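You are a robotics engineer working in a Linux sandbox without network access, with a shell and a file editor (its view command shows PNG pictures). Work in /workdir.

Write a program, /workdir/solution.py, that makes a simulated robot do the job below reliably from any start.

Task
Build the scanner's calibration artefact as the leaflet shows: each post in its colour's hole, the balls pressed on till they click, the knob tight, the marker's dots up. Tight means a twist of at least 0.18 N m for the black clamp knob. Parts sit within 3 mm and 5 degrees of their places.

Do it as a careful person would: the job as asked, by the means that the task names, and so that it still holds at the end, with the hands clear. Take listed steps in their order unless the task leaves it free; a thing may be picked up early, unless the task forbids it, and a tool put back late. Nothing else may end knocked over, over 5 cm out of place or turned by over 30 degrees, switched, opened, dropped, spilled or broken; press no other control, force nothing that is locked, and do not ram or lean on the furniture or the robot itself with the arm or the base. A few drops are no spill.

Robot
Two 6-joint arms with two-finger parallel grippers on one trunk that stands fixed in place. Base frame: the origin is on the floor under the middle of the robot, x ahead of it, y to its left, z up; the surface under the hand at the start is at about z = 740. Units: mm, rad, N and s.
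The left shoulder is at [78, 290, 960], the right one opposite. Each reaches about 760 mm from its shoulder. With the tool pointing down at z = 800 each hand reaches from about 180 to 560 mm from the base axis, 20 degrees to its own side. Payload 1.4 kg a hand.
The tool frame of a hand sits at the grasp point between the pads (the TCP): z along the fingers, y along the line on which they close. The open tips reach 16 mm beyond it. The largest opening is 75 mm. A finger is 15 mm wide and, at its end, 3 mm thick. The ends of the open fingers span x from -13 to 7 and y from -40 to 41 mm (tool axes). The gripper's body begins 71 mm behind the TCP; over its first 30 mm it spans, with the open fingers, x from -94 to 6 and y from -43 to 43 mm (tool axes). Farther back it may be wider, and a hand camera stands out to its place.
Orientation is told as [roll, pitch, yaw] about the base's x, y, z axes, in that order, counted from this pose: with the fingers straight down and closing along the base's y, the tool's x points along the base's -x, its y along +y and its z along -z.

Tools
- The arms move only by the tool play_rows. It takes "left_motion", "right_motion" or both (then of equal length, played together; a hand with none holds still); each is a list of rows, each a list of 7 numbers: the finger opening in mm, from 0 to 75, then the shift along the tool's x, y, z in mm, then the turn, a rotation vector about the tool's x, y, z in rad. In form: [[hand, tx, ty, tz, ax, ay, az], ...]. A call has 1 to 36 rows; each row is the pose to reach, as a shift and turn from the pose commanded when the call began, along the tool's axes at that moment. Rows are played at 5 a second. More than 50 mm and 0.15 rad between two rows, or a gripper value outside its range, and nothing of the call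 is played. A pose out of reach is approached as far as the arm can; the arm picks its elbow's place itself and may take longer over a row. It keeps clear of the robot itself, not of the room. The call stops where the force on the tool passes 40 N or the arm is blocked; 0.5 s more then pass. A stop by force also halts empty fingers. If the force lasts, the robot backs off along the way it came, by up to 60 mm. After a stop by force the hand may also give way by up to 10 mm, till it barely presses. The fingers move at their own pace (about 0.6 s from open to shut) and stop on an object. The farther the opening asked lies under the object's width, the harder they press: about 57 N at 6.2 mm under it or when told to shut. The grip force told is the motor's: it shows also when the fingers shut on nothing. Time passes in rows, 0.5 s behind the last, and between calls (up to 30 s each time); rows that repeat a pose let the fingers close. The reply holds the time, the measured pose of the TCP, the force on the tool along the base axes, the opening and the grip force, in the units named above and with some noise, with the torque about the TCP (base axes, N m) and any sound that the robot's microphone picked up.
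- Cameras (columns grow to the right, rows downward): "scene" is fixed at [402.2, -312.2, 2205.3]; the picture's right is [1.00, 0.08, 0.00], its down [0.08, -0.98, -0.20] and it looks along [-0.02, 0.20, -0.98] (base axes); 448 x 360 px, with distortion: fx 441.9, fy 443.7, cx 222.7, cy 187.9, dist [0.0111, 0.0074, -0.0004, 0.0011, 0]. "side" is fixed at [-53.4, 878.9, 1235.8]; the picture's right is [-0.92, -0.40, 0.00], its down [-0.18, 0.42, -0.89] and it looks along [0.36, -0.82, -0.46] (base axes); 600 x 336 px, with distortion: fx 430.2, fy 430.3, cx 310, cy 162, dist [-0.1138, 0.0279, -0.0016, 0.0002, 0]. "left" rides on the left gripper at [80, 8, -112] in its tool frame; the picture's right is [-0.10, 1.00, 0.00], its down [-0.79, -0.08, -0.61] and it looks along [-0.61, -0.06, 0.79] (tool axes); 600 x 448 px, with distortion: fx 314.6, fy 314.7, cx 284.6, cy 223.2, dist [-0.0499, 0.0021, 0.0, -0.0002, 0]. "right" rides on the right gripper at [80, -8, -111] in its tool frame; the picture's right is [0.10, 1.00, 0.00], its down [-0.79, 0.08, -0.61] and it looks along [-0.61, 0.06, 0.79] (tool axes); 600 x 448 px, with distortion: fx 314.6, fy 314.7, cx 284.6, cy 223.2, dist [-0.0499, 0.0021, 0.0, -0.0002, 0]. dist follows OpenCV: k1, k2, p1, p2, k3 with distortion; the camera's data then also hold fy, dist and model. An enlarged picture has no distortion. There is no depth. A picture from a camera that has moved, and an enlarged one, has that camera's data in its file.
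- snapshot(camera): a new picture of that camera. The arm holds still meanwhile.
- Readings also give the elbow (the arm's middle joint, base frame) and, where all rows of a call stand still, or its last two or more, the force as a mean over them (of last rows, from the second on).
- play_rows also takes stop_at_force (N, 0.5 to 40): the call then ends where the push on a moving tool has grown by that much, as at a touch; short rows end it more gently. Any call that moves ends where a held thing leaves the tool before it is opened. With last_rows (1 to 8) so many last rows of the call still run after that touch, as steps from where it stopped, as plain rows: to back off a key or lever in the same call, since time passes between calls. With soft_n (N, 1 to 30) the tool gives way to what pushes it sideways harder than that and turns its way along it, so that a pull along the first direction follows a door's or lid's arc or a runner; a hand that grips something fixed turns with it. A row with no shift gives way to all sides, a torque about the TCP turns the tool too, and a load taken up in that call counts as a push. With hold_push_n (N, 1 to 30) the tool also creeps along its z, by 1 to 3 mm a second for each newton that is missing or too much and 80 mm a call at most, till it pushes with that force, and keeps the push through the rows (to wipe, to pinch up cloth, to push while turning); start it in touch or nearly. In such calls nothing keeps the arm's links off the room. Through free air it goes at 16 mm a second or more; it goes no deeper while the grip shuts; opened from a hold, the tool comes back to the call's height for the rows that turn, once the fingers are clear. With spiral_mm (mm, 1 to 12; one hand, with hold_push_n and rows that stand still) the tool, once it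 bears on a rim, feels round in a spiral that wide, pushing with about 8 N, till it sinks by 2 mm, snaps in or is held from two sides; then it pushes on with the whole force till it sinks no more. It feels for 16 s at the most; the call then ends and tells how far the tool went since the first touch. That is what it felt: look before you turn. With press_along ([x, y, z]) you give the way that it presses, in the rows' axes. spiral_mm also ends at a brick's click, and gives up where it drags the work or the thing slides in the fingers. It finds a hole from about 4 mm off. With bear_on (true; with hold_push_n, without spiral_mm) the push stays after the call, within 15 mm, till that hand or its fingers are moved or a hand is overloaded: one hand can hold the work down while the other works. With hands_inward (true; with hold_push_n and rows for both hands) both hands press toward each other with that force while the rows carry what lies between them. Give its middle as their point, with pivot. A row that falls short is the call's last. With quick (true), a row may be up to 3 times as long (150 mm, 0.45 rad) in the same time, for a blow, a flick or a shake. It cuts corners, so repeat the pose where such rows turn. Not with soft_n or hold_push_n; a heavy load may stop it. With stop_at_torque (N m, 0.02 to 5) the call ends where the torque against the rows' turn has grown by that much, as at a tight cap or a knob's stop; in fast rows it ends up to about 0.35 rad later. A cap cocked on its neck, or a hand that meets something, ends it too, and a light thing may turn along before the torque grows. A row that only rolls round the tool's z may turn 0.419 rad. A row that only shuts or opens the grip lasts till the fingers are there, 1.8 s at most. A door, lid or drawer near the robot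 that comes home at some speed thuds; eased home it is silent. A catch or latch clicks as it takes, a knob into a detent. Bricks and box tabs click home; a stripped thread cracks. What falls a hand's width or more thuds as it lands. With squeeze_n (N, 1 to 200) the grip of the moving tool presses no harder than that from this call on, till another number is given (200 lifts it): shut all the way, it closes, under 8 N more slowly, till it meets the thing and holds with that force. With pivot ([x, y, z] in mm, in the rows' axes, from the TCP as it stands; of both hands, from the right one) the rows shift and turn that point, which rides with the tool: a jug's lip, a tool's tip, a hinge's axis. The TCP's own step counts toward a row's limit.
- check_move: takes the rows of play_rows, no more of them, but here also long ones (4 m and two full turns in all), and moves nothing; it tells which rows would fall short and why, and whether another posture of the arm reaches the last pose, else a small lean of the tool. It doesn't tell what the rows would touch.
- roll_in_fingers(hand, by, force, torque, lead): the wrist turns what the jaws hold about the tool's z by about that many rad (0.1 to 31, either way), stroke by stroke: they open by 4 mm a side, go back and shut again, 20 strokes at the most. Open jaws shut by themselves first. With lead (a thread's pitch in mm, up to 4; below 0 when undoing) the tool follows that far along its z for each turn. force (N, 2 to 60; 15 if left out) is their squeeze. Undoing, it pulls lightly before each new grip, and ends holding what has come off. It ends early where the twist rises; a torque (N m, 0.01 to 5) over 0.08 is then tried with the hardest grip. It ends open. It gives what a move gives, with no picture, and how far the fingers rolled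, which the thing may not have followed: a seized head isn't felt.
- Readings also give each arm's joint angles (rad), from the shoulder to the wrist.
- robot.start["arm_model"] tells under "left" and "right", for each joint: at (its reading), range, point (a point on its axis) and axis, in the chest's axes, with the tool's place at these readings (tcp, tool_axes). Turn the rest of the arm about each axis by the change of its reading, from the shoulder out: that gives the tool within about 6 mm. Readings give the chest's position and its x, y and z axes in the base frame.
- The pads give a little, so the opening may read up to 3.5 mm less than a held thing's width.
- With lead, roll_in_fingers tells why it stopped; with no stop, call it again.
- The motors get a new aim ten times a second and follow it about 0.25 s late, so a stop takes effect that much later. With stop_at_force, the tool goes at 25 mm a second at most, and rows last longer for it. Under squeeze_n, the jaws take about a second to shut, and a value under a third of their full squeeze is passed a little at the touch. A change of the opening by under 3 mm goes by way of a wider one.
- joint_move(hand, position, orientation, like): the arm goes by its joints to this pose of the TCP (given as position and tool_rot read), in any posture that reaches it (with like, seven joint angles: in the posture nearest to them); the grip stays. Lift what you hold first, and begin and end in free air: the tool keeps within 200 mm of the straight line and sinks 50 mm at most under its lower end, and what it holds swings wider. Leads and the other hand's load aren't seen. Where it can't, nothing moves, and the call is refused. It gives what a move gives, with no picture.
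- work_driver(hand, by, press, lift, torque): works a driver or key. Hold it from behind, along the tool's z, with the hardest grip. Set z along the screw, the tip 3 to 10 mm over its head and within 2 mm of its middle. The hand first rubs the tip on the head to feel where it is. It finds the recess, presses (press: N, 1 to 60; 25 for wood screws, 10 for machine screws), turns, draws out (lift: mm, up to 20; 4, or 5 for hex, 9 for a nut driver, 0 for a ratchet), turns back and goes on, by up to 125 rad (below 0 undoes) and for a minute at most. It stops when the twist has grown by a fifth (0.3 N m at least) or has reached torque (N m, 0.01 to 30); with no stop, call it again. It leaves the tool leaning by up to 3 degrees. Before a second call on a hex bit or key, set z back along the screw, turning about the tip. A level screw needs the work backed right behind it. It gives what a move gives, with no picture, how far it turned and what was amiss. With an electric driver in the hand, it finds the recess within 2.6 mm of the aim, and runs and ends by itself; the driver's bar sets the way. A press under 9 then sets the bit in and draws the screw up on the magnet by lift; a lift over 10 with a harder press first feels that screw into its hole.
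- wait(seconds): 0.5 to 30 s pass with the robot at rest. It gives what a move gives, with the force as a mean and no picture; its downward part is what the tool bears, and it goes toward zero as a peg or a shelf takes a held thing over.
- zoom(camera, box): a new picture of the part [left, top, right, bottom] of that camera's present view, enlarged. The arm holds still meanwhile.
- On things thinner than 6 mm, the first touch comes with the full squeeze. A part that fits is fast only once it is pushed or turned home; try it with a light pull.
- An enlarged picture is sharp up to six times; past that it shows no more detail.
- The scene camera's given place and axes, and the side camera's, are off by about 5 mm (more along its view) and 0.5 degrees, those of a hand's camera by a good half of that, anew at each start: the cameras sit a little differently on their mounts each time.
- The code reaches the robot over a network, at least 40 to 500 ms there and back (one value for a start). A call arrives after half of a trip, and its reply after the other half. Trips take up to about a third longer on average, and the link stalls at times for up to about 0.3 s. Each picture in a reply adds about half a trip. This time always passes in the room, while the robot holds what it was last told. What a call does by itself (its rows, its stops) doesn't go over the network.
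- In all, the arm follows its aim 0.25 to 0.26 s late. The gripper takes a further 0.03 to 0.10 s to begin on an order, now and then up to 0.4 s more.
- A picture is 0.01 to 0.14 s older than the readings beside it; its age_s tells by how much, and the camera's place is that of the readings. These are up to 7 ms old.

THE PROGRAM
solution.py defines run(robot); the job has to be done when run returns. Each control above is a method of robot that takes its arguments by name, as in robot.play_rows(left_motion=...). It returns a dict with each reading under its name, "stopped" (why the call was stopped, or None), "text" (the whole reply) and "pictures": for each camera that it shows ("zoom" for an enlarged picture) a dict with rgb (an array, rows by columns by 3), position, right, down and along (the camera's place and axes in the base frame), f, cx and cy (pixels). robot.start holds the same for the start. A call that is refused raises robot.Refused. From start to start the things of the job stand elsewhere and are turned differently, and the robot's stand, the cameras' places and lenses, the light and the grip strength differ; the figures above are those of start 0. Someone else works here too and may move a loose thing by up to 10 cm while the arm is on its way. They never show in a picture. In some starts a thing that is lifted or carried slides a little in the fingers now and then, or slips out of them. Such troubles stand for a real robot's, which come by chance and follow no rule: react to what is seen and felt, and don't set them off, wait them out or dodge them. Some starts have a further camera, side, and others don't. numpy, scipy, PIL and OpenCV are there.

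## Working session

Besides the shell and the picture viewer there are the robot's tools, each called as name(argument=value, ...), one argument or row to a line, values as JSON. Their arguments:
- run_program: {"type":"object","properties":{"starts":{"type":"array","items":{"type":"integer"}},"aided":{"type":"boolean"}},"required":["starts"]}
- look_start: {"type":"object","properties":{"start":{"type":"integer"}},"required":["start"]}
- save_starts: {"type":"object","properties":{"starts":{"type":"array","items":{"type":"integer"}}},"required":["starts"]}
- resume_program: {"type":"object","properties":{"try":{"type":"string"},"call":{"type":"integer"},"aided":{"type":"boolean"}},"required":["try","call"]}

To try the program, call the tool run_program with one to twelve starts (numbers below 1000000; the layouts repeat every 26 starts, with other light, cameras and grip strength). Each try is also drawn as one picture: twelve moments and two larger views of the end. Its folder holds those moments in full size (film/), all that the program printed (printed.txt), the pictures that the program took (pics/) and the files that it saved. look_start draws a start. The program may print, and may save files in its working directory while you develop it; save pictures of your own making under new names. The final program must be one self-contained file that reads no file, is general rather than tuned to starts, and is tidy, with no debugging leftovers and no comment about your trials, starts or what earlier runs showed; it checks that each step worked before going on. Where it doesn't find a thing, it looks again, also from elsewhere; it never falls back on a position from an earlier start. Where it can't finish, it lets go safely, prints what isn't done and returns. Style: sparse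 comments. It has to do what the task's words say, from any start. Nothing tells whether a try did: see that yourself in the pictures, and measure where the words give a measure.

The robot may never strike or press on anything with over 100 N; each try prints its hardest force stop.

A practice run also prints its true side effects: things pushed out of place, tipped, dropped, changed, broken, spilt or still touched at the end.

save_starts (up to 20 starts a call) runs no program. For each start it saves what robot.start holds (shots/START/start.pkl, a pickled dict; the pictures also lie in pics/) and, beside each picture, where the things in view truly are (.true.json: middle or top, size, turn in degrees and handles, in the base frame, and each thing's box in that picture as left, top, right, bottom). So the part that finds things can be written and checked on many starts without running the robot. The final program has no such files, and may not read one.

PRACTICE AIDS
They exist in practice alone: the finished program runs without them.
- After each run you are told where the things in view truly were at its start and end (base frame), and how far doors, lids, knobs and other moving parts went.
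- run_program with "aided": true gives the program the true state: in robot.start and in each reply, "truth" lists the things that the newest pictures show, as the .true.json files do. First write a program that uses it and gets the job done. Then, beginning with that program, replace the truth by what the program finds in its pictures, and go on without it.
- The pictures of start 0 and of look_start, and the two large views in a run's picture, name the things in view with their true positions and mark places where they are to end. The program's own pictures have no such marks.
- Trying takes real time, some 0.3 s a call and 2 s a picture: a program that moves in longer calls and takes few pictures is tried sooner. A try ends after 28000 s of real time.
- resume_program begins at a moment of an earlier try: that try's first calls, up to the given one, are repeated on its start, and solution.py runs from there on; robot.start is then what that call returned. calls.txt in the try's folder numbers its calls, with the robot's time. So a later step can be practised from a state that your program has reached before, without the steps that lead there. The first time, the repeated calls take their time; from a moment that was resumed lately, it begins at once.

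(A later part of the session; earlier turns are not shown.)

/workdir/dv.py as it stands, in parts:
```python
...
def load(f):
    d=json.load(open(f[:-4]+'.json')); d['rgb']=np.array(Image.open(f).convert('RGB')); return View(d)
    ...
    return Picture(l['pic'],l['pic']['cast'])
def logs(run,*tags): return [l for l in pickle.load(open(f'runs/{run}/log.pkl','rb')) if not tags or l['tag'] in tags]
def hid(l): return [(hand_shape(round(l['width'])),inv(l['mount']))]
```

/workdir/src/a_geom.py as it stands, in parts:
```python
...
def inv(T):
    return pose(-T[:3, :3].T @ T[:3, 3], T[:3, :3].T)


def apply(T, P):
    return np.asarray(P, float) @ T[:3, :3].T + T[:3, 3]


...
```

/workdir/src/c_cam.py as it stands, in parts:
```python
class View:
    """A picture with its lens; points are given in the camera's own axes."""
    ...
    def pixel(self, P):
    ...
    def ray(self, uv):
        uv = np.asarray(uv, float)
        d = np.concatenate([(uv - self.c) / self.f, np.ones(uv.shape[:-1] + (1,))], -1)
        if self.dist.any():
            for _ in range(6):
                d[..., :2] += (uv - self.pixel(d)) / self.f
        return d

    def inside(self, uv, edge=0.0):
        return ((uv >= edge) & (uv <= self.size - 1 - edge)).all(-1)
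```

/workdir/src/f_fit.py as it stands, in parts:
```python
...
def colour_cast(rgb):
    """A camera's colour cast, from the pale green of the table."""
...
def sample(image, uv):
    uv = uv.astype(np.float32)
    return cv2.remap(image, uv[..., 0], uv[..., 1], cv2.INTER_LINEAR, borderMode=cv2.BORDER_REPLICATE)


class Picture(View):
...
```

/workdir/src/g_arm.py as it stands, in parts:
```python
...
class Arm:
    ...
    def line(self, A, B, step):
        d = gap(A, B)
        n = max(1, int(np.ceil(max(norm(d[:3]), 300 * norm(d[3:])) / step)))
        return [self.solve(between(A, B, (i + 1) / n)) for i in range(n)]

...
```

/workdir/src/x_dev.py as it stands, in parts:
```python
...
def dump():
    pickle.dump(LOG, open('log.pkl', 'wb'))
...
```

run_program(
  starts=[0,3,4,5,7,8,9,12,13,15,18,19],
  aided=true,
)

```text
start 0: the program ran to its end; ended at 5 s after 10 calls; force stops 0; side effects: none; picture: runs/012_start0/film.png
truly, at the start (base frame, mm): artefact base middle [386.0, 62.0, 775.0], turned -94.0 degrees; long post middle [440.0, 364.0, 796.0], turned -84.0 degrees; medium post middle [432.0, 439.0, 785.0], turned -84.0 degrees; short post middle [223.0, 191.0, 766.0], turned -167.0 degrees; medium post middle [449.0, 290.0, 785.0], turned -84.0 degrees; short post middle [327.0, 467.0, 774.0], turned -66.0 degrees; large step block middle [233.0, 290.0, 754.0], turned -177.0 degrees; medium step block middle [200.0, 42.0, 746.0], turned -179.0 degrees; small step block middle [526.0, -32.0, 746.0], turned 35.0 degrees; dot marker block middle [316.0, -246.0, 759.0], turned 48.0 degrees; reference ball middle [243.0, -312.0, 766.0], turned -28.0 degrees; reference ball middle [197.0, -41.0, 758.0], turned 32.0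 degrees; reference ball middle [481.0, -424.0, 758.0], turned -63.0 degrees; reference ball middle [417.0, -293.0, 766.0], turned -23.0 degrees; reference ball middle [435.0, -109.0, 758.0], turned -29.0 degrees; black clamp knob middle [212.0, 139.0, 752.0], turned -172.0 degrees
truly, at the end (base frame, mm): artefact base middle [386.0, 62.0, 775.0], turned -94.0 degrees; long post middle [440.0, 364.0, 796.0], turned -84.0 degrees; medium post middle [432.0, 439.0, 785.0], turned -84.0 degrees; short post middle [223.0, 191.0, 766.0], turned -167.0 degrees; medium post middle [449.0, 290.0, 785.0], turned -84.0 degrees; short post middle [327.0, 467.0, 774.0], turned -66.0 degrees; large step block middle [233.0, 290.0, 754.0], turned -177.0 degrees; medium step block middle [200.0, 42.0, 746.0], turned -179.0 degrees; small step block middle [526.0, -32.0, 746.0], turned 35.0 degrees; dot marker block middle [316.0, -246.0, 759.0], turned 48.0 degrees; reference ball middle [243.0, -312.0, 766.0], turned -28.0 degrees; reference ball middle [197.0, -41.0, 758.0], turned 32.0 degrees; reference ball middle [481.0, -424.0, 758.0], turned -63.0 degrees; reference ball middle [417.0, -293.0, 766.0], turned -23.0 degrees; reference ball middle [435.0, -109.0, 758.0], turned -29.0 degrees; black clamp knob middle [212.0, 139.0, 752.0], turned -172.0 degrees

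start 3: the program ran to its end; ended at 6 s after 14 calls; force stops 0; side effects: none; picture: runs/012_start3/film.png
truly, at the start (base frame, mm): artefact base middle [425.0, -23.0, 775.0], turned -90.0 degrees; long post middle [441.0, 277.0, 796.0], turned -88.0 degrees; medium post middle [438.0, 352.0, 785.0], turned -88.0 degrees; short post middle [186.0, 206.0, 766.0], turned 76.0 degrees; medium post middle [444.0, 202.0, 785.0], turned -88.0 degrees; short post middle [590.0, 349.0, 766.0], turned 77.0 degrees; large step block middle [525.0, 273.0, 751.0], turned 20.0 degrees; medium step block middle [215.0, 74.0, 746.0], turned 151.0 degrees; small step block middle [289.0, -484.0, 746.0], turned 149.0 degrees; dot marker block middle [217.0, -104.0, 751.0], turned 169.0 degrees; reference ball middle [388.0, -250.0, 766.0], turned 174.0 degrees; reference ball middle [562.0, -432.0, 758.0], turned 8.0 degrees; reference ball middle [317.0, -241.0, 766.0], turned 73.0 degrees; reference ball middle [370.0, -166.0, 755.0], turned -44.0 degrees; reference ball middle [271.0, -18.0, 758.0], turned 175.0 degrees; black clamp knob middle [415.0, 460.0, 752.0], turned 38.0 degrees
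truly, at the end (base frame, mm): artefact base middle [425.0, -23.0, 775.0], turned -90.0 degrees; long post middle [441.0, 277.0, 796.0], turned -88.0 degrees; medium post middle [438.0, 352.0, 785.0], turned -88.0 degrees; short post middle [186.0, 206.0, 766.0], turned 76.0 degrees; medium post middle [444.0, 202.0, 785.0], turned -88.0 degrees; short post middle [590.0, 349.0, 766.0], turned 77.0 degrees; large step block middle [525.0, 273.0, 751.0], turned 20.0 degrees; medium step block middle [215.0, 74.0, 746.0], turned 151.0 degrees; small step block middle [289.0, -484.0, 746.0], turned 149.0 degrees; dot marker block middle [217.0, -104.0, 751.0], turned 169.0 degrees; reference ball middle [388.0, -250.0, 766.0], turned 174.0 degrees; reference ball middle [562.0, -432.0, 758.0], turned 8.0 degrees; reference ball middle [317.0, -241.0, 766.0], turned 73.0 degrees; reference ball middle [370.0, -166.0, 755.0], turned -44.0 degrees; reference ball middle [271.0, -18.0, 758.0], turned 175.0 degrees; black clamp knob middle [415.0, 460.0, 752.0], turned 38.0 degrees

start 4: the program ran to its end; ended at 5 s after 10 calls; force stops 0; side effects: none; picture: runs/012_start4/film.png
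truly, at the start (base frame, mm): artefact base middle [480.0, -47.0, 775.0], turned -89.0 degrees; long post middle [494.0, 286.0, 796.0], turned -89.0 degrees; medium post middle [492.0, 361.0, 785.0], turned -89.0 degrees; short post middle [229.0, 191.0, 766.0], turned 177.0 degrees; medium post middle [496.0, 211.0, 785.0], turned -89.0 degrees; short post middle [509.0, 106.0, 766.0], turned -135.0 degrees; large step block middle [265.0, 363.0, 754.0], turned 104.0 degrees; medium step block middle [285.0, -10.0, 746.0], turned 85.0 degrees; small step block middle [248.0, -312.0, 753.0], turned 179.0 degrees; dot marker block middle [251.0, -139.0, 751.0], turned 7.0 degrees; reference ball middle [565.0, -266.0, 758.0], turned 76.0 degrees; reference ball middle [437.0, -285.0, 766.0], turned -25.0 degrees; reference ball middle [383.0, -335.0, 766.0], turned 0.0 degrees; reference ball middle [428.0, -419.0, 766.0], turned -105.0 degrees; reference ball middle [569.0, -448.0, 758.0], turned 51.0 degrees; black clamp knob middle [541.0, 216.0, 760.0], turned -100.0 degrees
truly, at the end (base frame, mm): artefact base middle [480.0, -47.0, 775.0], turned -89.0 degrees; long post middle [494.0, 286.0, 796.0], turned -89.0 degrees; medium post middle [492.0, 361.0, 785.0], turned -89.0 degrees; short post middle [229.0, 191.0, 766.0], turned 177.0 degrees; medium post middle [496.0, 211.0, 785.0], turned -89.0 degrees; short post middle [509.0, 106.0, 766.0], turned -135.0 degrees; large step block middle [265.0, 363.0, 754.0], turned 104.0 degrees; medium step block middle [285.0, -10.0, 746.0], turned 85.0 degrees; small step block middle [248.0, -312.0, 753.0], turned 179.0 degrees; dot marker block middle [251.0, -139.0, 751.0], turned 7.0 degrees; reference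 ball middle [565.0, -266.0, 758.0], turned 76.0 degrees; reference ball middle [437.0, -285.0, 766.0], turned -25.0 degrees; reference ball middle [383.0, -335.0, 766.0], turned 0.0 degrees; reference ball middle [428.0, -419.0, 766.0], turned -105.0 degrees; reference ball middle [569.0, -448.0, 758.0], turned 51.0 degrees; black clamp knob middle [541.0, 216.0, 760.0], turned -100.0 degrees

start 5: the program ran to its end; ended at 8 s after 14 calls; force stops 0; side effects: none; picture: runs/012_start5/film.png
truly, at the start (base frame, mm): artefact base middle [426.0, 20.0, 775.0], turned -81.0 degrees; long post middle [482.0, 305.0, 796.0], turned -90.0 degrees; medium post middle [482.0, 380.0, 785.0], turned -90.0 degrees; short post middle [585.0, 174.0, 766.0], turned 163.0 degrees; medium post middle [482.0, 230.0, 785.0], turned -90.0 degrees; short post middle [631.0, 365.0, 766.0], turned 25.0 degrees; large step block middle [260.0, 198.0, 754.0], turned 152.0 degrees; medium step block middle [250.0, -130.0, 746.0], turned -81.0 degrees; small step block middle [501.0, -183.0, 754.0], turned -136.0 degrees; dot marker block middle [335.0, -486.0, 751.0], turned 22.0 degrees; reference ball middle [242.0, 89.0, 758.0], turned -33.0 degrees; reference ball middle [565.0, -76.0, 758.0], turned -104.0 degrees; reference ball middle [221.0, -266.0, 758.0], turned -145.0 degrees; reference ball middle [328.0, -152.0, 758.0], turned 97.0 degrees; reference ball middle [467.0, -299.0, 766.0], turned -26.0 degrees; black clamp knob middle [344.0, 472.0, 752.0], turned 62.0 degrees
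truly, at the end (base frame, mm): artefact base middle [426.0, 20.0, 775.0], turned -81.0 degrees; long post middle [482.0, 305.0, 796.0], turned -90.0 degrees; medium post middle [482.0, 380.0, 785.0], turned -90.0 degrees; short post middle [585.0, 174.0, 766.0], turned 163.0 degrees; medium post middle [482.0, 230.0, 785.0], turned -90.0 degrees; short post middle [631.0, 365.0, 766.0], turned 25.0 degrees; large step block middle [260.0, 198.0, 754.0], turned 152.0 degrees; medium step block middle [250.0, -130.0, 746.0], turned -81.0 degrees; small step block middle [501.0, -183.0, 754.0], turned -136.0 degrees; dot marker block middle [335.0, -486.0, 751.0], turned 22.0 degrees; reference ball middle [242.0, 89.0, 758.0], turned -33.0 degrees; reference ball middle [565.0, -76.0, 758.0], turned -104.0 degrees; reference ball middle [221.0, -266.0, 758.0], turned -145.0 degrees; reference ball middle [328.0, -152.0, 758.0], turned 97.0 degrees; reference ball middle [467.0, -299.0, 766.0], turned -26.0 degrees; black clamp knob middle [344.0, 472.0, 752.0], turned 62.0 degrees

start 7: the program ran to its end; ended at 10 s after 11 calls; force stops 0; side effects: none; picture: runs/012_start7/film.png
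truly, at the start (base frame, mm): artefact base middle [319.0, 81.0, 775.0], turned 179.0 degrees; long post middle [452.0, 420.0, 796.0], turned -86.0 degrees; medium post middle [446.0, 495.0, 785.0], turned -86.0 degrees; short post middle [218.0, 216.0, 766.0], turned -117.0 degrees; medium post middle [458.0, 346.0, 785.0], turned -86.0 degrees; short post middle [270.0, 220.0, 766.0], turned 178.0 degrees; large step block middle [220.0, 455.0, 753.0], turned -127.0 degrees; medium step block middle [471.0, 221.0, 746.0], turned -104.0 degrees; small step block middle [434.0, -73.0, 752.0], turned -94.0 degrees; dot marker block middle [262.0, -371.0, 751.0], turned 4.0 degrees; reference ball middle [214.0, -34.0, 758.0], turned 88.0 degrees; reference ball middle [552.0, -65.0, 758.0], turned 81.0 degrees; reference ball middle [327.0, -175.0, 766.0], turned -43.0 degrees; reference ball middle [529.0, -163.0, 758.0], turned -70.0 degrees; reference ball middle [376.0, -297.0, 766.0], turned -58.0 degrees; black clamp knob middle [376.0, 299.0, 760.0], turned 24.0 degrees
truly, at the end (base frame, mm): artefact base middle [319.0, 81.0, 775.0], turned 179.0 degrees; long post middle [452.0, 420.0, 796.0], turned -86.0 degrees; medium post middle [446.0, 495.0, 785.0], turned -86.0 degrees; short post middle [218.0, 216.0, 766.0], turned -117.0 degrees; medium post middle [458.0, 346.0, 785.0], turned -86.0 degrees; short post middle [270.0, 220.0, 766.0], turned 178.0 degrees; large step block middle [220.0, 455.0, 753.0], turned -127.0 degrees; medium step block middle [471.0, 221.0, 746.0], turned -104.0 degrees; small step block middle [434.0, -73.0, 752.0], turned -94.0 degrees; dot marker block middle [262.0, -371.0, 751.0], turned 4.0 degrees; reference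 ball middle [214.0, -34.0, 758.0], turned 88.0 degrees; reference ball middle [552.0, -65.0, 758.0], turned 81.0 degrees; reference ball middle [327.0, -175.0, 766.0], turned -43.0 degrees; reference ball middle [529.0, -163.0, 758.0], turned -70.0 degrees; reference ball middle [376.0, -297.0, 766.0], turned -58.0 degrees; black clamp knob middle [376.0, 299.0, 760.0], turned 24.0 degrees

start 8: the program ran to its end; ended at 7 s after 10 calls; force stops 0; side effects: none; picture: runs/012_start8/film.png
truly, at the start (base frame, mm): artefact base middle [313.0, 44.0, 775.0], turned -4.0 degrees; long post middle [456.0, 320.0, 796.0], turned -87.0 degrees; medium post middle [453.0, 395.0, 785.0], turned -87.0 degrees; short post middle [382.0, 166.0, 766.0], turned -46.0 degrees; medium post middle [460.0, 245.0, 785.0], turned -87.0 degrees; short post middle [220.0, 165.0, 766.0], turned -177.0 degrees; large step block middle [236.0, 373.0, 754.0], turned -169.0 degrees; medium step block middle [350.0, 489.0, 746.0], turned 171.0 degrees; small step block middle [302.0, -102.0, 746.0], turned 4.0 degrees; dot marker block middle [508.0, -216.0, 756.0], turned 160.0 degrees; reference ball middle [206.0, -150.0, 758.0], turned -147.0 degrees; reference ball middle [536.0, -281.0, 758.0], turned -55.0 degrees; reference ball middle [258.0, -475.0, 758.0], turned -178.0 degrees; reference ball middle [340.0, -307.0, 766.0], turned -103.0 degrees; reference ball middle [211.0, -263.0, 766.0], turned -39.0 degrees; black clamp knob middle [542.0, 47.0, 752.0], turned 89.0 degrees
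truly, at the end (base frame, mm): artefact base middle [313.0, 44.0, 775.0], turned -4.0 degrees; long post middle [456.0, 320.0, 796.0], turned -87.0 degrees; medium post middle [453.0, 395.0, 785.0], turned -87.0 degrees; short post middle [382.0, 166.0, 766.0], turned -46.0 degrees; medium post middle [460.0, 245.0, 785.0], turned -87.0 degrees; short post middle [220.0, 165.0, 766.0], turned -177.0 degrees; large step block middle [236.0, 373.0, 754.0], turned -169.0 degrees; medium step block middle [350.0, 489.0, 746.0], turned 171.0 degrees; small step block middle [302.0, -102.0, 746.0], turned 4.0 degrees; dot marker block middle [508.0, -216.0, 756.0], turned 160.0 degrees; reference ball middle [206.0, -150.0, 758.0], turned -147.0 degrees; reference ball middle [536.0, -281.0, 758.0], turned -55.0 degrees; reference ball middle [258.0, -475.0, 758.0], turned -178.0 degrees; reference ball middle [340.0, -307.0, 766.0], turned -103.0 degrees; reference ball middle [211.0, -263.0, 766.0], turned -39.0 degrees; black clamp knob middle [542.0, 47.0, 752.0], turned 89.0 degrees

start 9: the program ran to its end; ended at 6 s after 14 calls; force stops 0; side effects: none; picture: runs/012_start9/film.png
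truly, at the start (base frame, mm): artefact base middle [551.0, 61.0, 775.0], turned -97.0 degrees; long post middle [552.0, 339.0, 796.0], turned -92.0 degrees; medium post middle [555.0, 414.0, 785.0], turned -92.0 degrees; short post middle [479.0, 246.0, 774.0], turned 71.0 degrees; medium post middle [550.0, 265.0, 785.0], turned -92.0 degrees; short post middle [444.0, 229.0, 774.0], turned -144.0 degrees; large step block middle [350.0, 238.0, 754.0], turned 79.0 degrees; medium step block middle [470.0, 550.0, 746.0], turned -11.0 degrees; small step block middle [372.0, -86.0, 746.0], turned -40.0 degrees; dot marker block middle [546.0, -431.0, 751.0], turned 36.0 degrees; reference ball middle [566.0, -226.0, 766.0], turned -147.0 degrees; reference ball middle [368.0, -220.0, 766.0], turned -81.0 degrees; reference ball middle [661.0, -357.0, 758.0], turned 163.0 degrees; reference ball middle [494.0, -100.0, 758.0], turned 97.0 degrees; reference ball middle [314.0, -466.0, 754.0], turned -27.0 degrees; black clamp knob middle [299.0, 36.0, 752.0], turned 19.0 degrees
truly, at the end (base frame, mm): artefact base middle [551.0, 61.0, 775.0], turned -97.0 degrees; long post middle [552.0, 339.0, 796.0], turned -92.0 degrees; medium post middle [555.0, 414.0, 785.0], turned -92.0 degrees; short post middle [479.0, 246.0, 774.0], turned 71.0 degrees; medium post middle [550.0, 265.0, 785.0], turned -92.0 degrees; short post middle [444.0, 229.0, 774.0], turned -144.0 degrees; large step block middle [350.0, 238.0, 754.0], turned 79.0 degrees; medium step block middle [470.0, 550.0, 746.0], turned -11.0 degrees; small step block middle [372.0, -86.0, 746.0], turned -40.0 degrees; dot marker block middle [546.0, -431.0, 751.0], turned 36.0 degrees; reference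 ball middle [566.0, -226.0, 766.0], turned -147.0 degrees; reference ball middle [368.0, -220.0, 766.0], turned -81.0 degrees; reference ball middle [661.0, -357.0, 758.0], turned 163.0 degrees; reference ball middle [494.0, -100.0, 758.0], turned 97.0 degrees; reference ball middle [314.0, -466.0, 754.0], turned -27.0 degrees; black clamp knob middle [299.0, 36.0, 752.0], turned 19.0 degrees

start 12: the program ran to its end; ended at 6 s after 14 calls; force stops 0; side effects: none; picture: runs/012_start12/film.png
truly, at the start (base frame, mm): artefact base middle [456.0, -66.0, 775.0], turned 65.0 degrees; long post middle [582.0, 255.0, 796.0], turned -90.0 degrees; medium post middle [582.0, 330.0, 785.0], turned -90.0 degrees; short post middle [361.0, 252.0, 774.0], turned 52.0 degrees; medium post middle [582.0, 180.0, 785.0], turned -90.0 degrees; short post middle [679.0, 181.0, 766.0], turned 131.0 degrees; large step block middle [361.0, 344.0, 754.0], turned 116.0 degrees; medium step block middle [356.0, 171.0, 754.0], turned 16.0 degrees; small step block middle [386.0, -328.0, 754.0], turned -161.0 degrees; dot marker block middle [359.0, -404.0, 759.0], turned 39.0 degrees; reference ball middle [517.0, -503.0, 758.0], turned 173.0 degrees; reference ball middle [566.0, -315.0, 766.0], turned 86.0 degrees; reference ball middle [629.0, -409.0, 766.0], turned -52.0 degrees; reference ball middle [516.0, -438.0, 766.0], turned -70.0 degrees; reference ball middle [683.0, -209.0, 758.0], turned 120.0 degrees; black clamp knob middle [642.0, 46.0, 752.0], turned -150.0 degrees
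truly, at the end (base frame, mm): artefact base middle [456.0, -66.0, 775.0], turned 65.0 degrees; long post middle [582.0, 255.0, 796.0], turned -90.0 degrees; medium post middle [582.0, 330.0, 785.0], turned -90.0 degrees; short post middle [361.0, 252.0, 774.0], turned 52.0 degrees; medium post middle [582.0, 180.0, 785.0], turned -90.0 degrees; short post middle [679.0, 181.0, 766.0], turned 131.0 degrees; large step block middle [361.0, 344.0, 754.0], turned 116.0 degrees; medium step block middle [356.0, 171.0, 754.0], turned 16.0 degrees; small step block middle [386.0, -328.0, 754.0], turned -161.0 degrees; dot marker block middle [359.0, -404.0, 759.0], turned 39.0 degrees; reference ball middle [517.0, -503.0, 758.0], turned 173.0 degrees; reference ball middle [566.0, -315.0, 766.0], turned 86.0 degrees; reference ball middle [629.0, -409.0, 766.0], turned -52.0 degrees; reference ball middle [516.0, -438.0, 766.0], turned -70.0 degrees; reference ball middle [683.0, -209.0, 758.0], turned 120.0 degrees; black clamp knob middle [642.0, 46.0, 752.0], turned -150.0 degrees

start 13: the program ran to its end; ended at 4 s after 11 calls; force stops 0; side effects: none; picture: runs/012_start13/film.png
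truly, at the start (base frame, mm): artefact base middle [461.0, 26.0, 775.0], turned -76.0 degrees; long post middle [484.0, 307.0, 796.0], turned -89.0 degrees; medium post middle [482.0, 382.0, 785.0], turned -89.0 degrees; short post middle [426.0, 410.0, 774.0], turned 119.0 degrees; medium post middle [486.0, 232.0, 785.0], turned -89.0 degrees; short post middle [468.0, 340.0, 774.0], turned -112.0 degrees; large step block middle [556.0, 444.0, 751.0], turned 165.0 degrees; medium step block middle [324.0, 399.0, 754.0], turned -19.0 degrees; small step block middle [338.0, -349.0, 754.0], turned -61.0 degrees; dot marker block middle [269.0, -58.0, 751.0], turned -16.0 degrees; reference ball middle [294.0, -129.0, 758.0], turned 73.0 degrees; reference ball middle [447.0, -418.0, 766.0], turned -151.0 degrees; reference ball middle [417.0, -148.0, 758.0], turned -127.0 degrees; reference ball middle [604.0, -190.0, 758.0], turned -30.0 degrees; reference ball middle [534.0, -392.0, 766.0], turned 124.0 degrees; black clamp knob middle [399.0, 354.0, 760.0], turned 130.0 degrees
truly, at the end (base frame, mm): artefact base middle [461.0, 26.0, 775.0], turned -76.0 degrees; long post middle [484.0, 307.0, 796.0], turned -89.0 degrees; medium post middle [482.0, 382.0, 785.0], turned -89.0 degrees; short post middle [426.0, 410.0, 774.0], turned 119.0 degrees; medium post middle [486.0, 232.0, 785.0], turned -89.0 degrees; short post middle [468.0, 340.0, 774.0], turned -112.0 degrees; large step block middle [556.0, 444.0, 751.0], turned 165.0 degrees; medium step block middle [324.0, 399.0, 754.0], turned -19.0 degrees; small step block middle [338.0, -349.0, 754.0], turned -61.0 degrees; dot marker block middle [269.0, -58.0, 751.0], turned -16.0 degrees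; reference ball middle [294.0, -129.0, 758.0], turned 73.0 degrees; reference ball middle [447.0, -418.0, 766.0], turned -151.0 degrees; reference ball middle [417.0, -148.0, 758.0], turned -127.0 degrees; reference ball middle [604.0, -190.0, 758.0], turned -30.0 degrees; reference ball middle [534.0, -392.0, 766.0], turned 124.0 degrees; black clamp knob middle [399.0, 354.0, 760.0], turned 130.0 degrees

start 15: the program ran to its end; ended at 10 s after 10 calls; force stops 0; side effects: none; picture: runs/012_start15/film.png
truly, at the start (base frame, mm): artefact base middle [455.0, 133.0, 775.0], turned -92.0 degrees; long post middle [488.0, 408.0, 796.0], turned -91.0 degrees; medium post middle [490.0, 483.0, 785.0], turned -91.0 degrees; short post middle [371.0, 431.0, 774.0], turned -15.0 degrees; medium post middle [487.0, 333.0, 785.0], turned -91.0 degrees; short post middle [231.0, 448.0, 766.0], turned 26.0 degrees; large step block middle [575.0, 408.0, 751.0], turned -153.0 degrees; medium step block middle [263.0, 145.0, 746.0], turned 110.0 degrees; small step block middle [274.0, -60.0, 750.0], turned 141.0 degrees; dot marker block middle [328.0, -221.0, 759.0], turned 52.0 degrees; reference ball middle [572.0, -81.0, 758.0], turned -114.0 degrees; reference ball middle [314.0, -138.0, 766.0], turned 139.0 degrees; reference ball middle [390.0, -309.0, 766.0], turned -9.0 degrees; reference ball middle [389.0, -108.0, 766.0], turned -70.0 degrees; reference ball middle [629.0, -219.0, 758.0], turned -144.0 degrees; black clamp knob middle [327.0, 246.0, 752.0], turned 163.0 degrees
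truly, at the end (base frame, mm): artefact base middle [455.0, 133.0, 775.0], turned -92.0 degrees; long post middle [488.0, 408.0, 796.0], turned -91.0 degrees; medium post middle [490.0, 483.0, 785.0], turned -91.0 degrees; short post middle [371.0, 431.0, 774.0], turned -15.0 degrees; medium post middle [487.0, 333.0, 785.0], turned -91.0 degrees; short post middle [231.0, 448.0, 766.0], turned 26.0 degrees; large step block middle [575.0, 408.0, 751.0], turned -153.0 degrees; medium step block middle [263.0, 145.0, 746.0], turned 110.0 degrees; small step block middle [274.0, -60.0, 750.0], turned 141.0 degrees; dot marker block middle [328.0, -221.0, 759.0], turned 52.0 degrees; reference ball middle [572.0, -81.0, 758.0], turned -114.0 degrees; reference ball middle [314.0, -138.0, 766.0], turned 139.0 degrees; reference ball middle [390.0, -309.0, 766.0], turned -9.0 degrees; reference ball middle [389.0, -108.0, 766.0], turned -70.0 degrees; reference ball middle [629.0, -219.0, 758.0], turned -144.0 degrees; black clamp knob middle [327.0, 246.0, 752.0], turned 163.0 degrees

start 18: the program ran to its end; ended at 6 s after 14 calls; force stops 0; side effects: none; picture: runs/012_start18/film.png
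truly, at the start (base frame, mm): artefact base middle [337.0, 50.0, 775.0], turned 180.0 degrees; long post middle [478.0, 304.0, 796.0], turned -88.0 degrees; medium post middle [475.0, 379.0, 785.0], turned -88.0 degrees; short post middle [577.0, 302.0, 766.0], turned -41.0 degrees; medium post middle [481.0, 229.0, 785.0], turned -88.0 degrees; short post middle [514.0, 478.0, 748.0], turned -180.0 degrees; large step block middle [306.0, 451.0, 751.0], turned 31.0 degrees; medium step block middle [560.0, 209.0, 751.0], turned 176.0 degrees; small step block middle [344.0, -88.0, 746.0], turned -83.0 degrees; dot marker block middle [323.0, -191.0, 758.0], turned 3.0 degrees; reference ball middle [268.0, -115.0, 758.0], turned -146.0 degrees; reference ball middle [228.0, -305.0, 758.0], turned -159.0 degrees; reference ball middle [463.0, -389.0, 766.0], turned -71.0 degrees; reference ball middle [301.0, -290.0, 766.0], turned 61.0 degrees; reference ball middle [577.0, -53.0, 758.0], turned 144.0 degrees; black clamp knob middle [518.0, 304.0, 760.0], turned 13.0 degrees
truly, at the end (base frame, mm): artefact base middle [337.0, 50.0, 775.0], turned 180.0 degrees; long post middle [478.0, 304.0, 796.0], turned -88.0 degrees; medium post middle [475.0, 379.0, 785.0], turned -88.0 degrees; short post middle [577.0, 302.0, 766.0], turned -41.0 degrees; medium post middle [481.0, 229.0, 785.0], turned -88.0 degrees; short post middle [514.0, 478.0, 748.0], turned -180.0 degrees; large step block middle [306.0, 451.0, 751.0], turned 31.0 degrees; medium step block middle [560.0, 209.0, 751.0], turned 176.0 degrees; small step block middle [344.0, -88.0, 746.0], turned -83.0 degrees; dot marker block middle [323.0, -191.0, 758.0], turned 3.0 degrees; reference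 ball middle [268.0, -115.0, 758.0], turned -146.0 degrees; reference ball middle [228.0, -305.0, 758.0], turned -159.0 degrees; reference ball middle [463.0, -389.0, 766.0], turned -71.0 degrees; reference ball middle [301.0, -290.0, 766.0], turned 61.0 degrees; reference ball middle [577.0, -53.0, 758.0], turned 144.0 degrees; black clamp knob middle [518.0, 304.0, 760.0], turned 13.0 degrees

start 19: the program ran to its end; ended at 10 s after 13 calls; force stops 0; side effects: none; picture: runs/012_start19/film.png
truly, at the start (base frame, mm): artefact base middle [531.0, -6.0, 775.0], turned 93.0 degrees; long post middle [544.0, 311.0, 796.0], turned -91.0 degrees; medium post middle [545.0, 386.0, 785.0], turned -91.0 degrees; short post middle [592.0, 325.0, 774.0], turned -43.0 degrees; medium post middle [542.0, 236.0, 785.0], turned -91.0 degrees; short post middle [304.0, 28.0, 766.0], turned -160.0 degrees; large step block middle [351.0, 468.0, 751.0], turned 141.0 degrees; medium step block middle [271.0, 307.0, 746.0], turned 90.0 degrees; small step block middle [377.0, -491.0, 746.0], turned 158.0 degrees; dot marker block middle [566.0, -394.0, 759.0], turned -15.0 degrees; reference ball middle [433.0, -206.0, 766.0], turned 24.0 degrees; reference ball middle [322.0, -142.0, 758.0], turned 172.0 degrees; reference ball middle [342.0, -303.0, 766.0], turned 87.0 degrees; reference ball middle [669.0, -237.0, 758.0], turned -88.0 degrees; reference ball middle [389.0, -118.0, 758.0], turned 102.0 degrees; black clamp knob middle [442.0, 308.0, 760.0], turned -127.0 degrees
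truly, at the end (base frame, mm): artefact base middle [531.0, -6.0, 775.0], turned 93.0 degrees; long post middle [544.0, 311.0, 796.0], turned -91.0 degrees; medium post middle [545.0, 386.0, 785.0], turned -91.0 degrees; short post middle [592.0, 325.0, 774.0], turned -43.0 degrees; medium post middle [542.0, 236.0, 785.0], turned -91.0 degrees; short post middle [304.0, 28.0, 766.0], turned -160.0 degrees; large step block middle [351.0, 468.0, 751.0], turned 141.0 degrees; medium step block middle [271.0, 307.0, 746.0], turned 90.0 degrees; small step block middle [377.0, -491.0, 746.0], turned 158.0 degrees; dot marker block middle [566.0, -394.0, 759.0], turned -15.0 degrees; reference ball middle [433.0, -206.0, 766.0], turned 24.0 degrees; reference ball middle [322.0, -142.0, 758.0], turned 172.0 degrees; reference ball middle [342.0, -303.0, 766.0], turned 87.0 degrees; reference ball middle [669.0, -237.0, 758.0], turned -88.0 degrees; reference ball middle [389.0, -118.0, 758.0], turned 102.0 degrees; black clamp knob middle [442.0, 308.0, 760.0], turned -127.0 degrees
```

```bash
cd /workdir; ls runs
```

```text
002_start9
003_start9
004_start9
005_start1
005_start10
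005_start14
005_start2
006_start14
007_start3
007_start5
008_start3
008_start5
009_start17
009_start2
010_start17
011_start17
012_start0
012_start12
012_start13
012_start15
012_start18
012_start19
012_start3
012_start4
012_start5
012_start7
012_start8
012_start9
```

```bash
cd /workdir && cat > src/i_find.py <<'E'


# Finding the kit in a picture from above.

def stitch(whole, tiles):
    """One large picture without distortion, from a camera's picture and its enlargements."""
    f = float(np.median([tile.f[0] for tile in tiles]))
    corners = np.vstack([tile.ray([[0, 0], tile.size - 1])[:, :2] * f for tile in tiles])
    low, high = corners.min(0).round(), corners.max(0).round()
    uv = np.dstack(np.meshgrid(np.arange(low[0], high[0]), np.arange(low[1], high[1])))
    rays = np.dstack([uv / f, np.ones(uv.shape[:2])])
    coarse = sample(whole.rgb, whole.pixel(rays)).astype(np.float32)
    total, weights = 1e-3 * coarse, np.full(uv.shape[:2], 1e-3)
    for tile in tiles:
        at = tile.pixel(rays)
        weight = np.clip(np.minimum(at, tile.size - 1 - at).min(-1), 0, 8)
        part = cv2.remap(tile.rgb, *np.float32(at).transpose(2, 0, 1), cv2.INTER_CUBIC, borderMode=cv2.BORDER_REPLICATE)
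        plain = (weight > 0) & (part.max(-1) < 245) & (coarse.max(-1) < 245)
        gain = np.median(coarse[plain].mean(-1) / (part[plain].mean(-1) + 1e-3)) if plain.any() else 1.0
        total, weights = total + part * (gain * weight)[..., None], weights + weight
    return dict(rgb=np.float32(total / weights[..., None]), f=f, cx=-low[0], cy=-low[1], position=whole.T[:3, 3],
                right=whole.T[:3, 0], down=whole.T[:3, 1], along=whole.T[:3, 2])
E
cat > L.py <<'E'
for _f in('src/a_geom.py','src/c_cam.py','src/d_shape.py','src/e_kit.py','src/f_fit.py','src/g_arm.py','src/h_world.py','src/i_find.py','dv.py'): exec(compile(open('/workdir/'+_f).read(),_f,'exec'))
E
mkdir -p sv; cat > t7.py <<'E'
exec(open('L.py').read())
ims=[]
for run in sorted(glob.glob('runs/012_*')+glob.glob('runs/005_*'),key=lambda r:int(r.split('start')[1])):
    n=int(run.split('start')[1]); L=pickle.load(open(run+'/log.pkl','rb'))
    whole=View(L[0]['pic']); d=stitch(whole,[View(l['pic']) for l in L[1:]]); d['cast']=colour_cast(whole.rgb)
    T={}
    for f in glob.glob(f'shots/{n}/pics/*.true.json'):
        for t in json.load(open(f))['things']: T[(t['name'],*t['centre'])]=t
    d['truth']=list(T.values()); pickle.dump(d,open(f'sv/{n}.pkl','wb'))
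    v=View(d); ys,xs=np.mgrid[130:790:2,-680:660:2]; P=np.dstack([ys[::-1],-xs,np.full(xs.shape,748.)]); uv=v.pixel(apply(inv(v.T),P))
    im=(sample(v.rgb,uv).clip(0,255)*v.inside(uv)[...,None]).astype(np.uint8); cv2.putText(im,f'{n} {len(T)}',(5,20),0,.7,(255,0,255),2); ims.append(im)
    print(n,d['rgb'].shape,d['cast'],len(L)-1,end=' | ')
tile(ims,3)
E
python3 t7.py
```

```text
0 (1156, 661, 3) [ 0.03 -0.06] 8 | 1 (845, 1325, 3) [-0.03 -0.  ] 12 | 2 (1100, 1313, 3) [ 0.03 -0.  ] 15 | 3 (1137, 1101, 3) [-0.    0.02] 12 | 4 (940, 1293, 3) [-0.06  0.03] 8 | 5 (1052, 1106, 3) [ 0.04 -0.1 ] 12 | 7 (957, 1028, 3) [ 0.06 -0.02] 9 | 8 (653, 1311, 3) [ 0.03 -0.04] 8 | 9 (960, 1381, 3) [-0.01 -0.01] 12 | 10 (774, 1244, 3) [ 0.1  -0.11] 9 | 12 (1066, 1175, 3) [ 0.05 -0.04] 12 | 13 (884, 1275, 3) [ 0.06 -0.06] 9 | 14 (1115, 1198, 3) [-0.03  0.03] 11 | 15 (1311, 795, 3) [ 0.03 -0.09] 8 | 18 (793, 1314, 3) [ 0.06 -0.02] 12 | 19 (1268, 1212, 3) [-0.01 -0.  ] 11 | 
```

View /workdir/v/a.png

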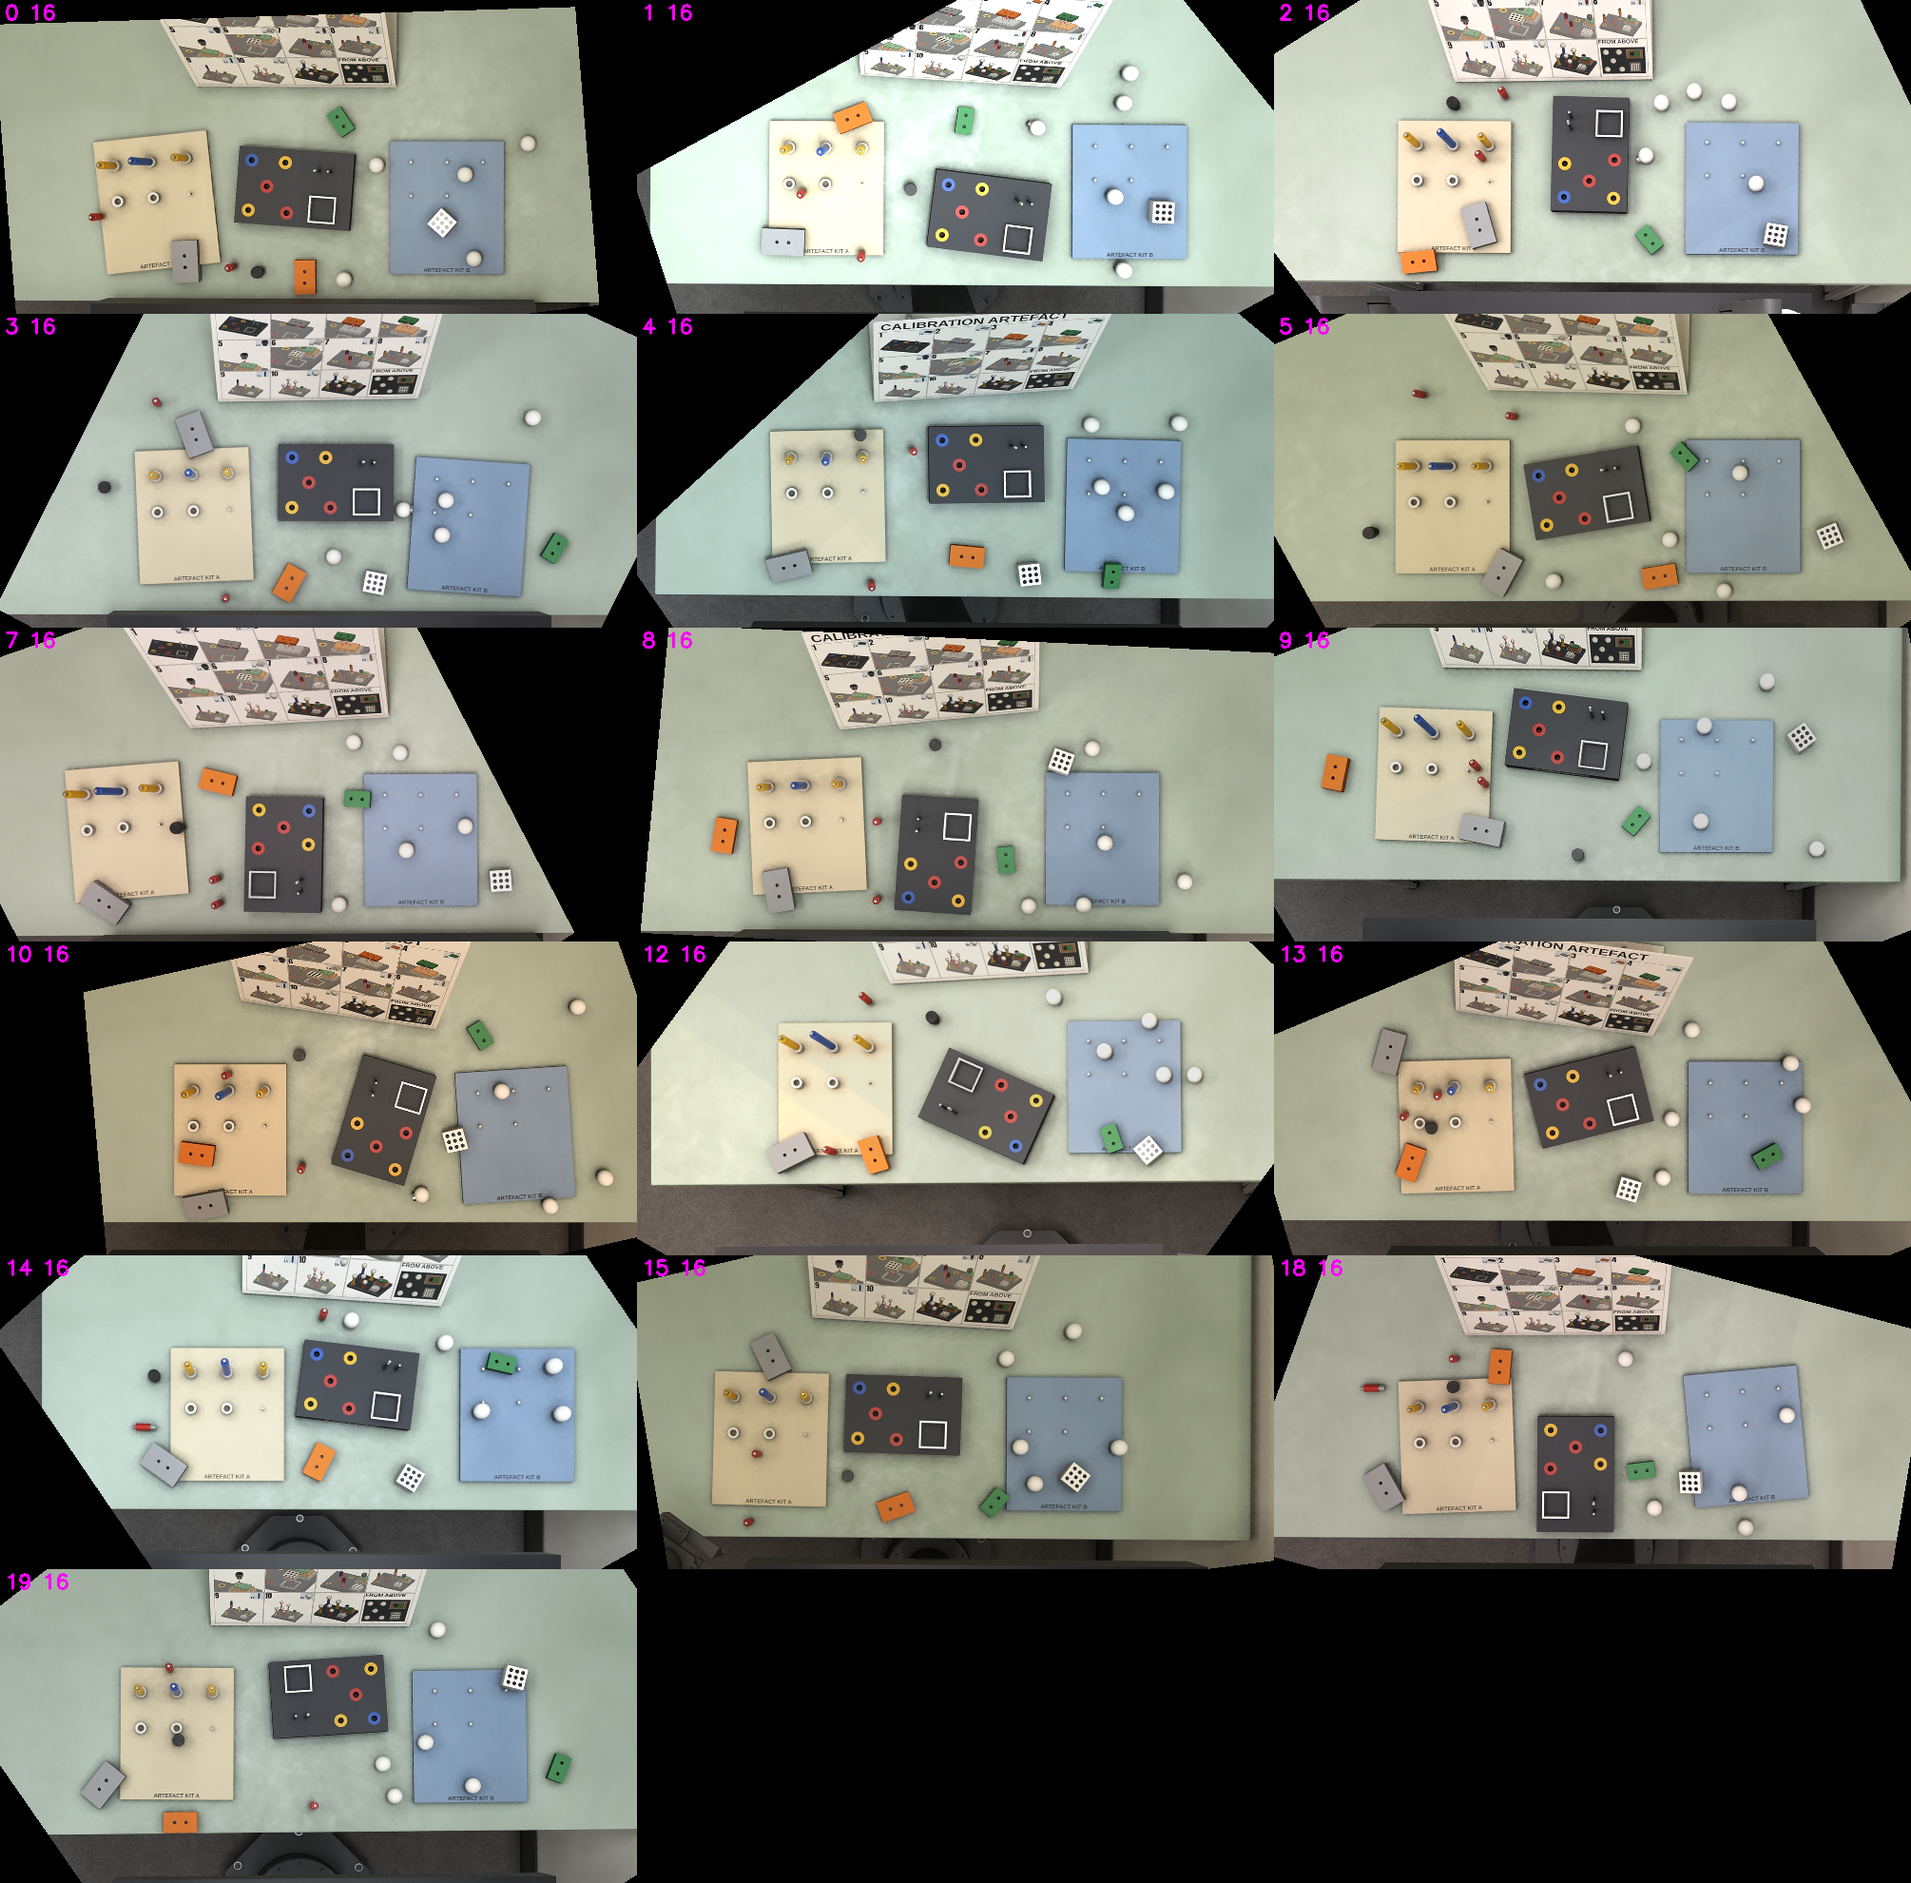

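```bash
cd /workdir && cat >> dv.py <<'E'
def sv(n):
    d=pickle.load(open(f'sv/{n}.pkl','rb')); p=Picture(d,d['cast']); p.truth=d['truth']; return p
SV=[0,1,2,3,4,5,7,8,9,10,12,13,14,15,18,19]
def u8(a): return np.clip(a,0,255).astype(np.uint8)
def ortho(v,x0,x1,y0,y1,z,s=1):
    ys,xs=np.mgrid[x1:x0:-1/s,y1:y0:-1/s]; P=np.dstack([ys,xs,np.full(xs.shape,z)]); uv=v.pixel(apply(inv(v.T),P))
    return u8(sample(v.rgb,uv)*v.inside(uv)[...,None])
E
cat > t8.py <<'E'
exec(open('L.py').read())
p=sv(14); q=sv(4)
a=ortho(p,280,620,60,360,748,2); b=ortho(p,280,620,-540,-240,748,2)
for im in (a,b):
    for k in range(0,680,40): cv2.line(im,(0,k),(6,k),(255,0,255)); cv2.line(im,(k,0),(k,6),(255,0,255))
w=u8(q.rgb); 
tile([a,b,cv2.resize(np.array(Image.open('runs/012_start4/pics/002_scene.png')),None,fx=1.8,fy=1.8,interpolation=cv2.INTER_CUBIC)],3)
E
python3 t8.py; cat shots/14/pics/000_scene.true.json | python3 -c "import json,sys; print([t['name'] for t in json.load(sys.stdin)['things']])"; grep -h -o '"name": "[a-z ]*"' shots/*/pics/*.true.json | sort | uniq -c; grep -h -o '{"name": "[a-z ]*\(board\|leaflet\|card\)[^}]*}' shots/*/pics/*.true.json | cut -c1-170 | head
```

```text
['artefact base', 'long post', 'medium post', 'short post', 'medium post', 'short post', 'large step block', 'medium step block', 'small step block', 'dot marker block', 'reference ball', 'reference ball', 'reference ball', 'reference ball', 'reference ball', 'black clamp knob']
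     80 "name": "artefact base"
     80 "name": "black clamp knob"
     80 "name": "dot marker block"
     80 "name": "large step block"
     80 "name": "long post"
    160 "name": "medium post"
     80 "name": "medium step block"
    400 "name": "reference ball"
    160 "name": "short post"
     80 "name": "small step block"
```

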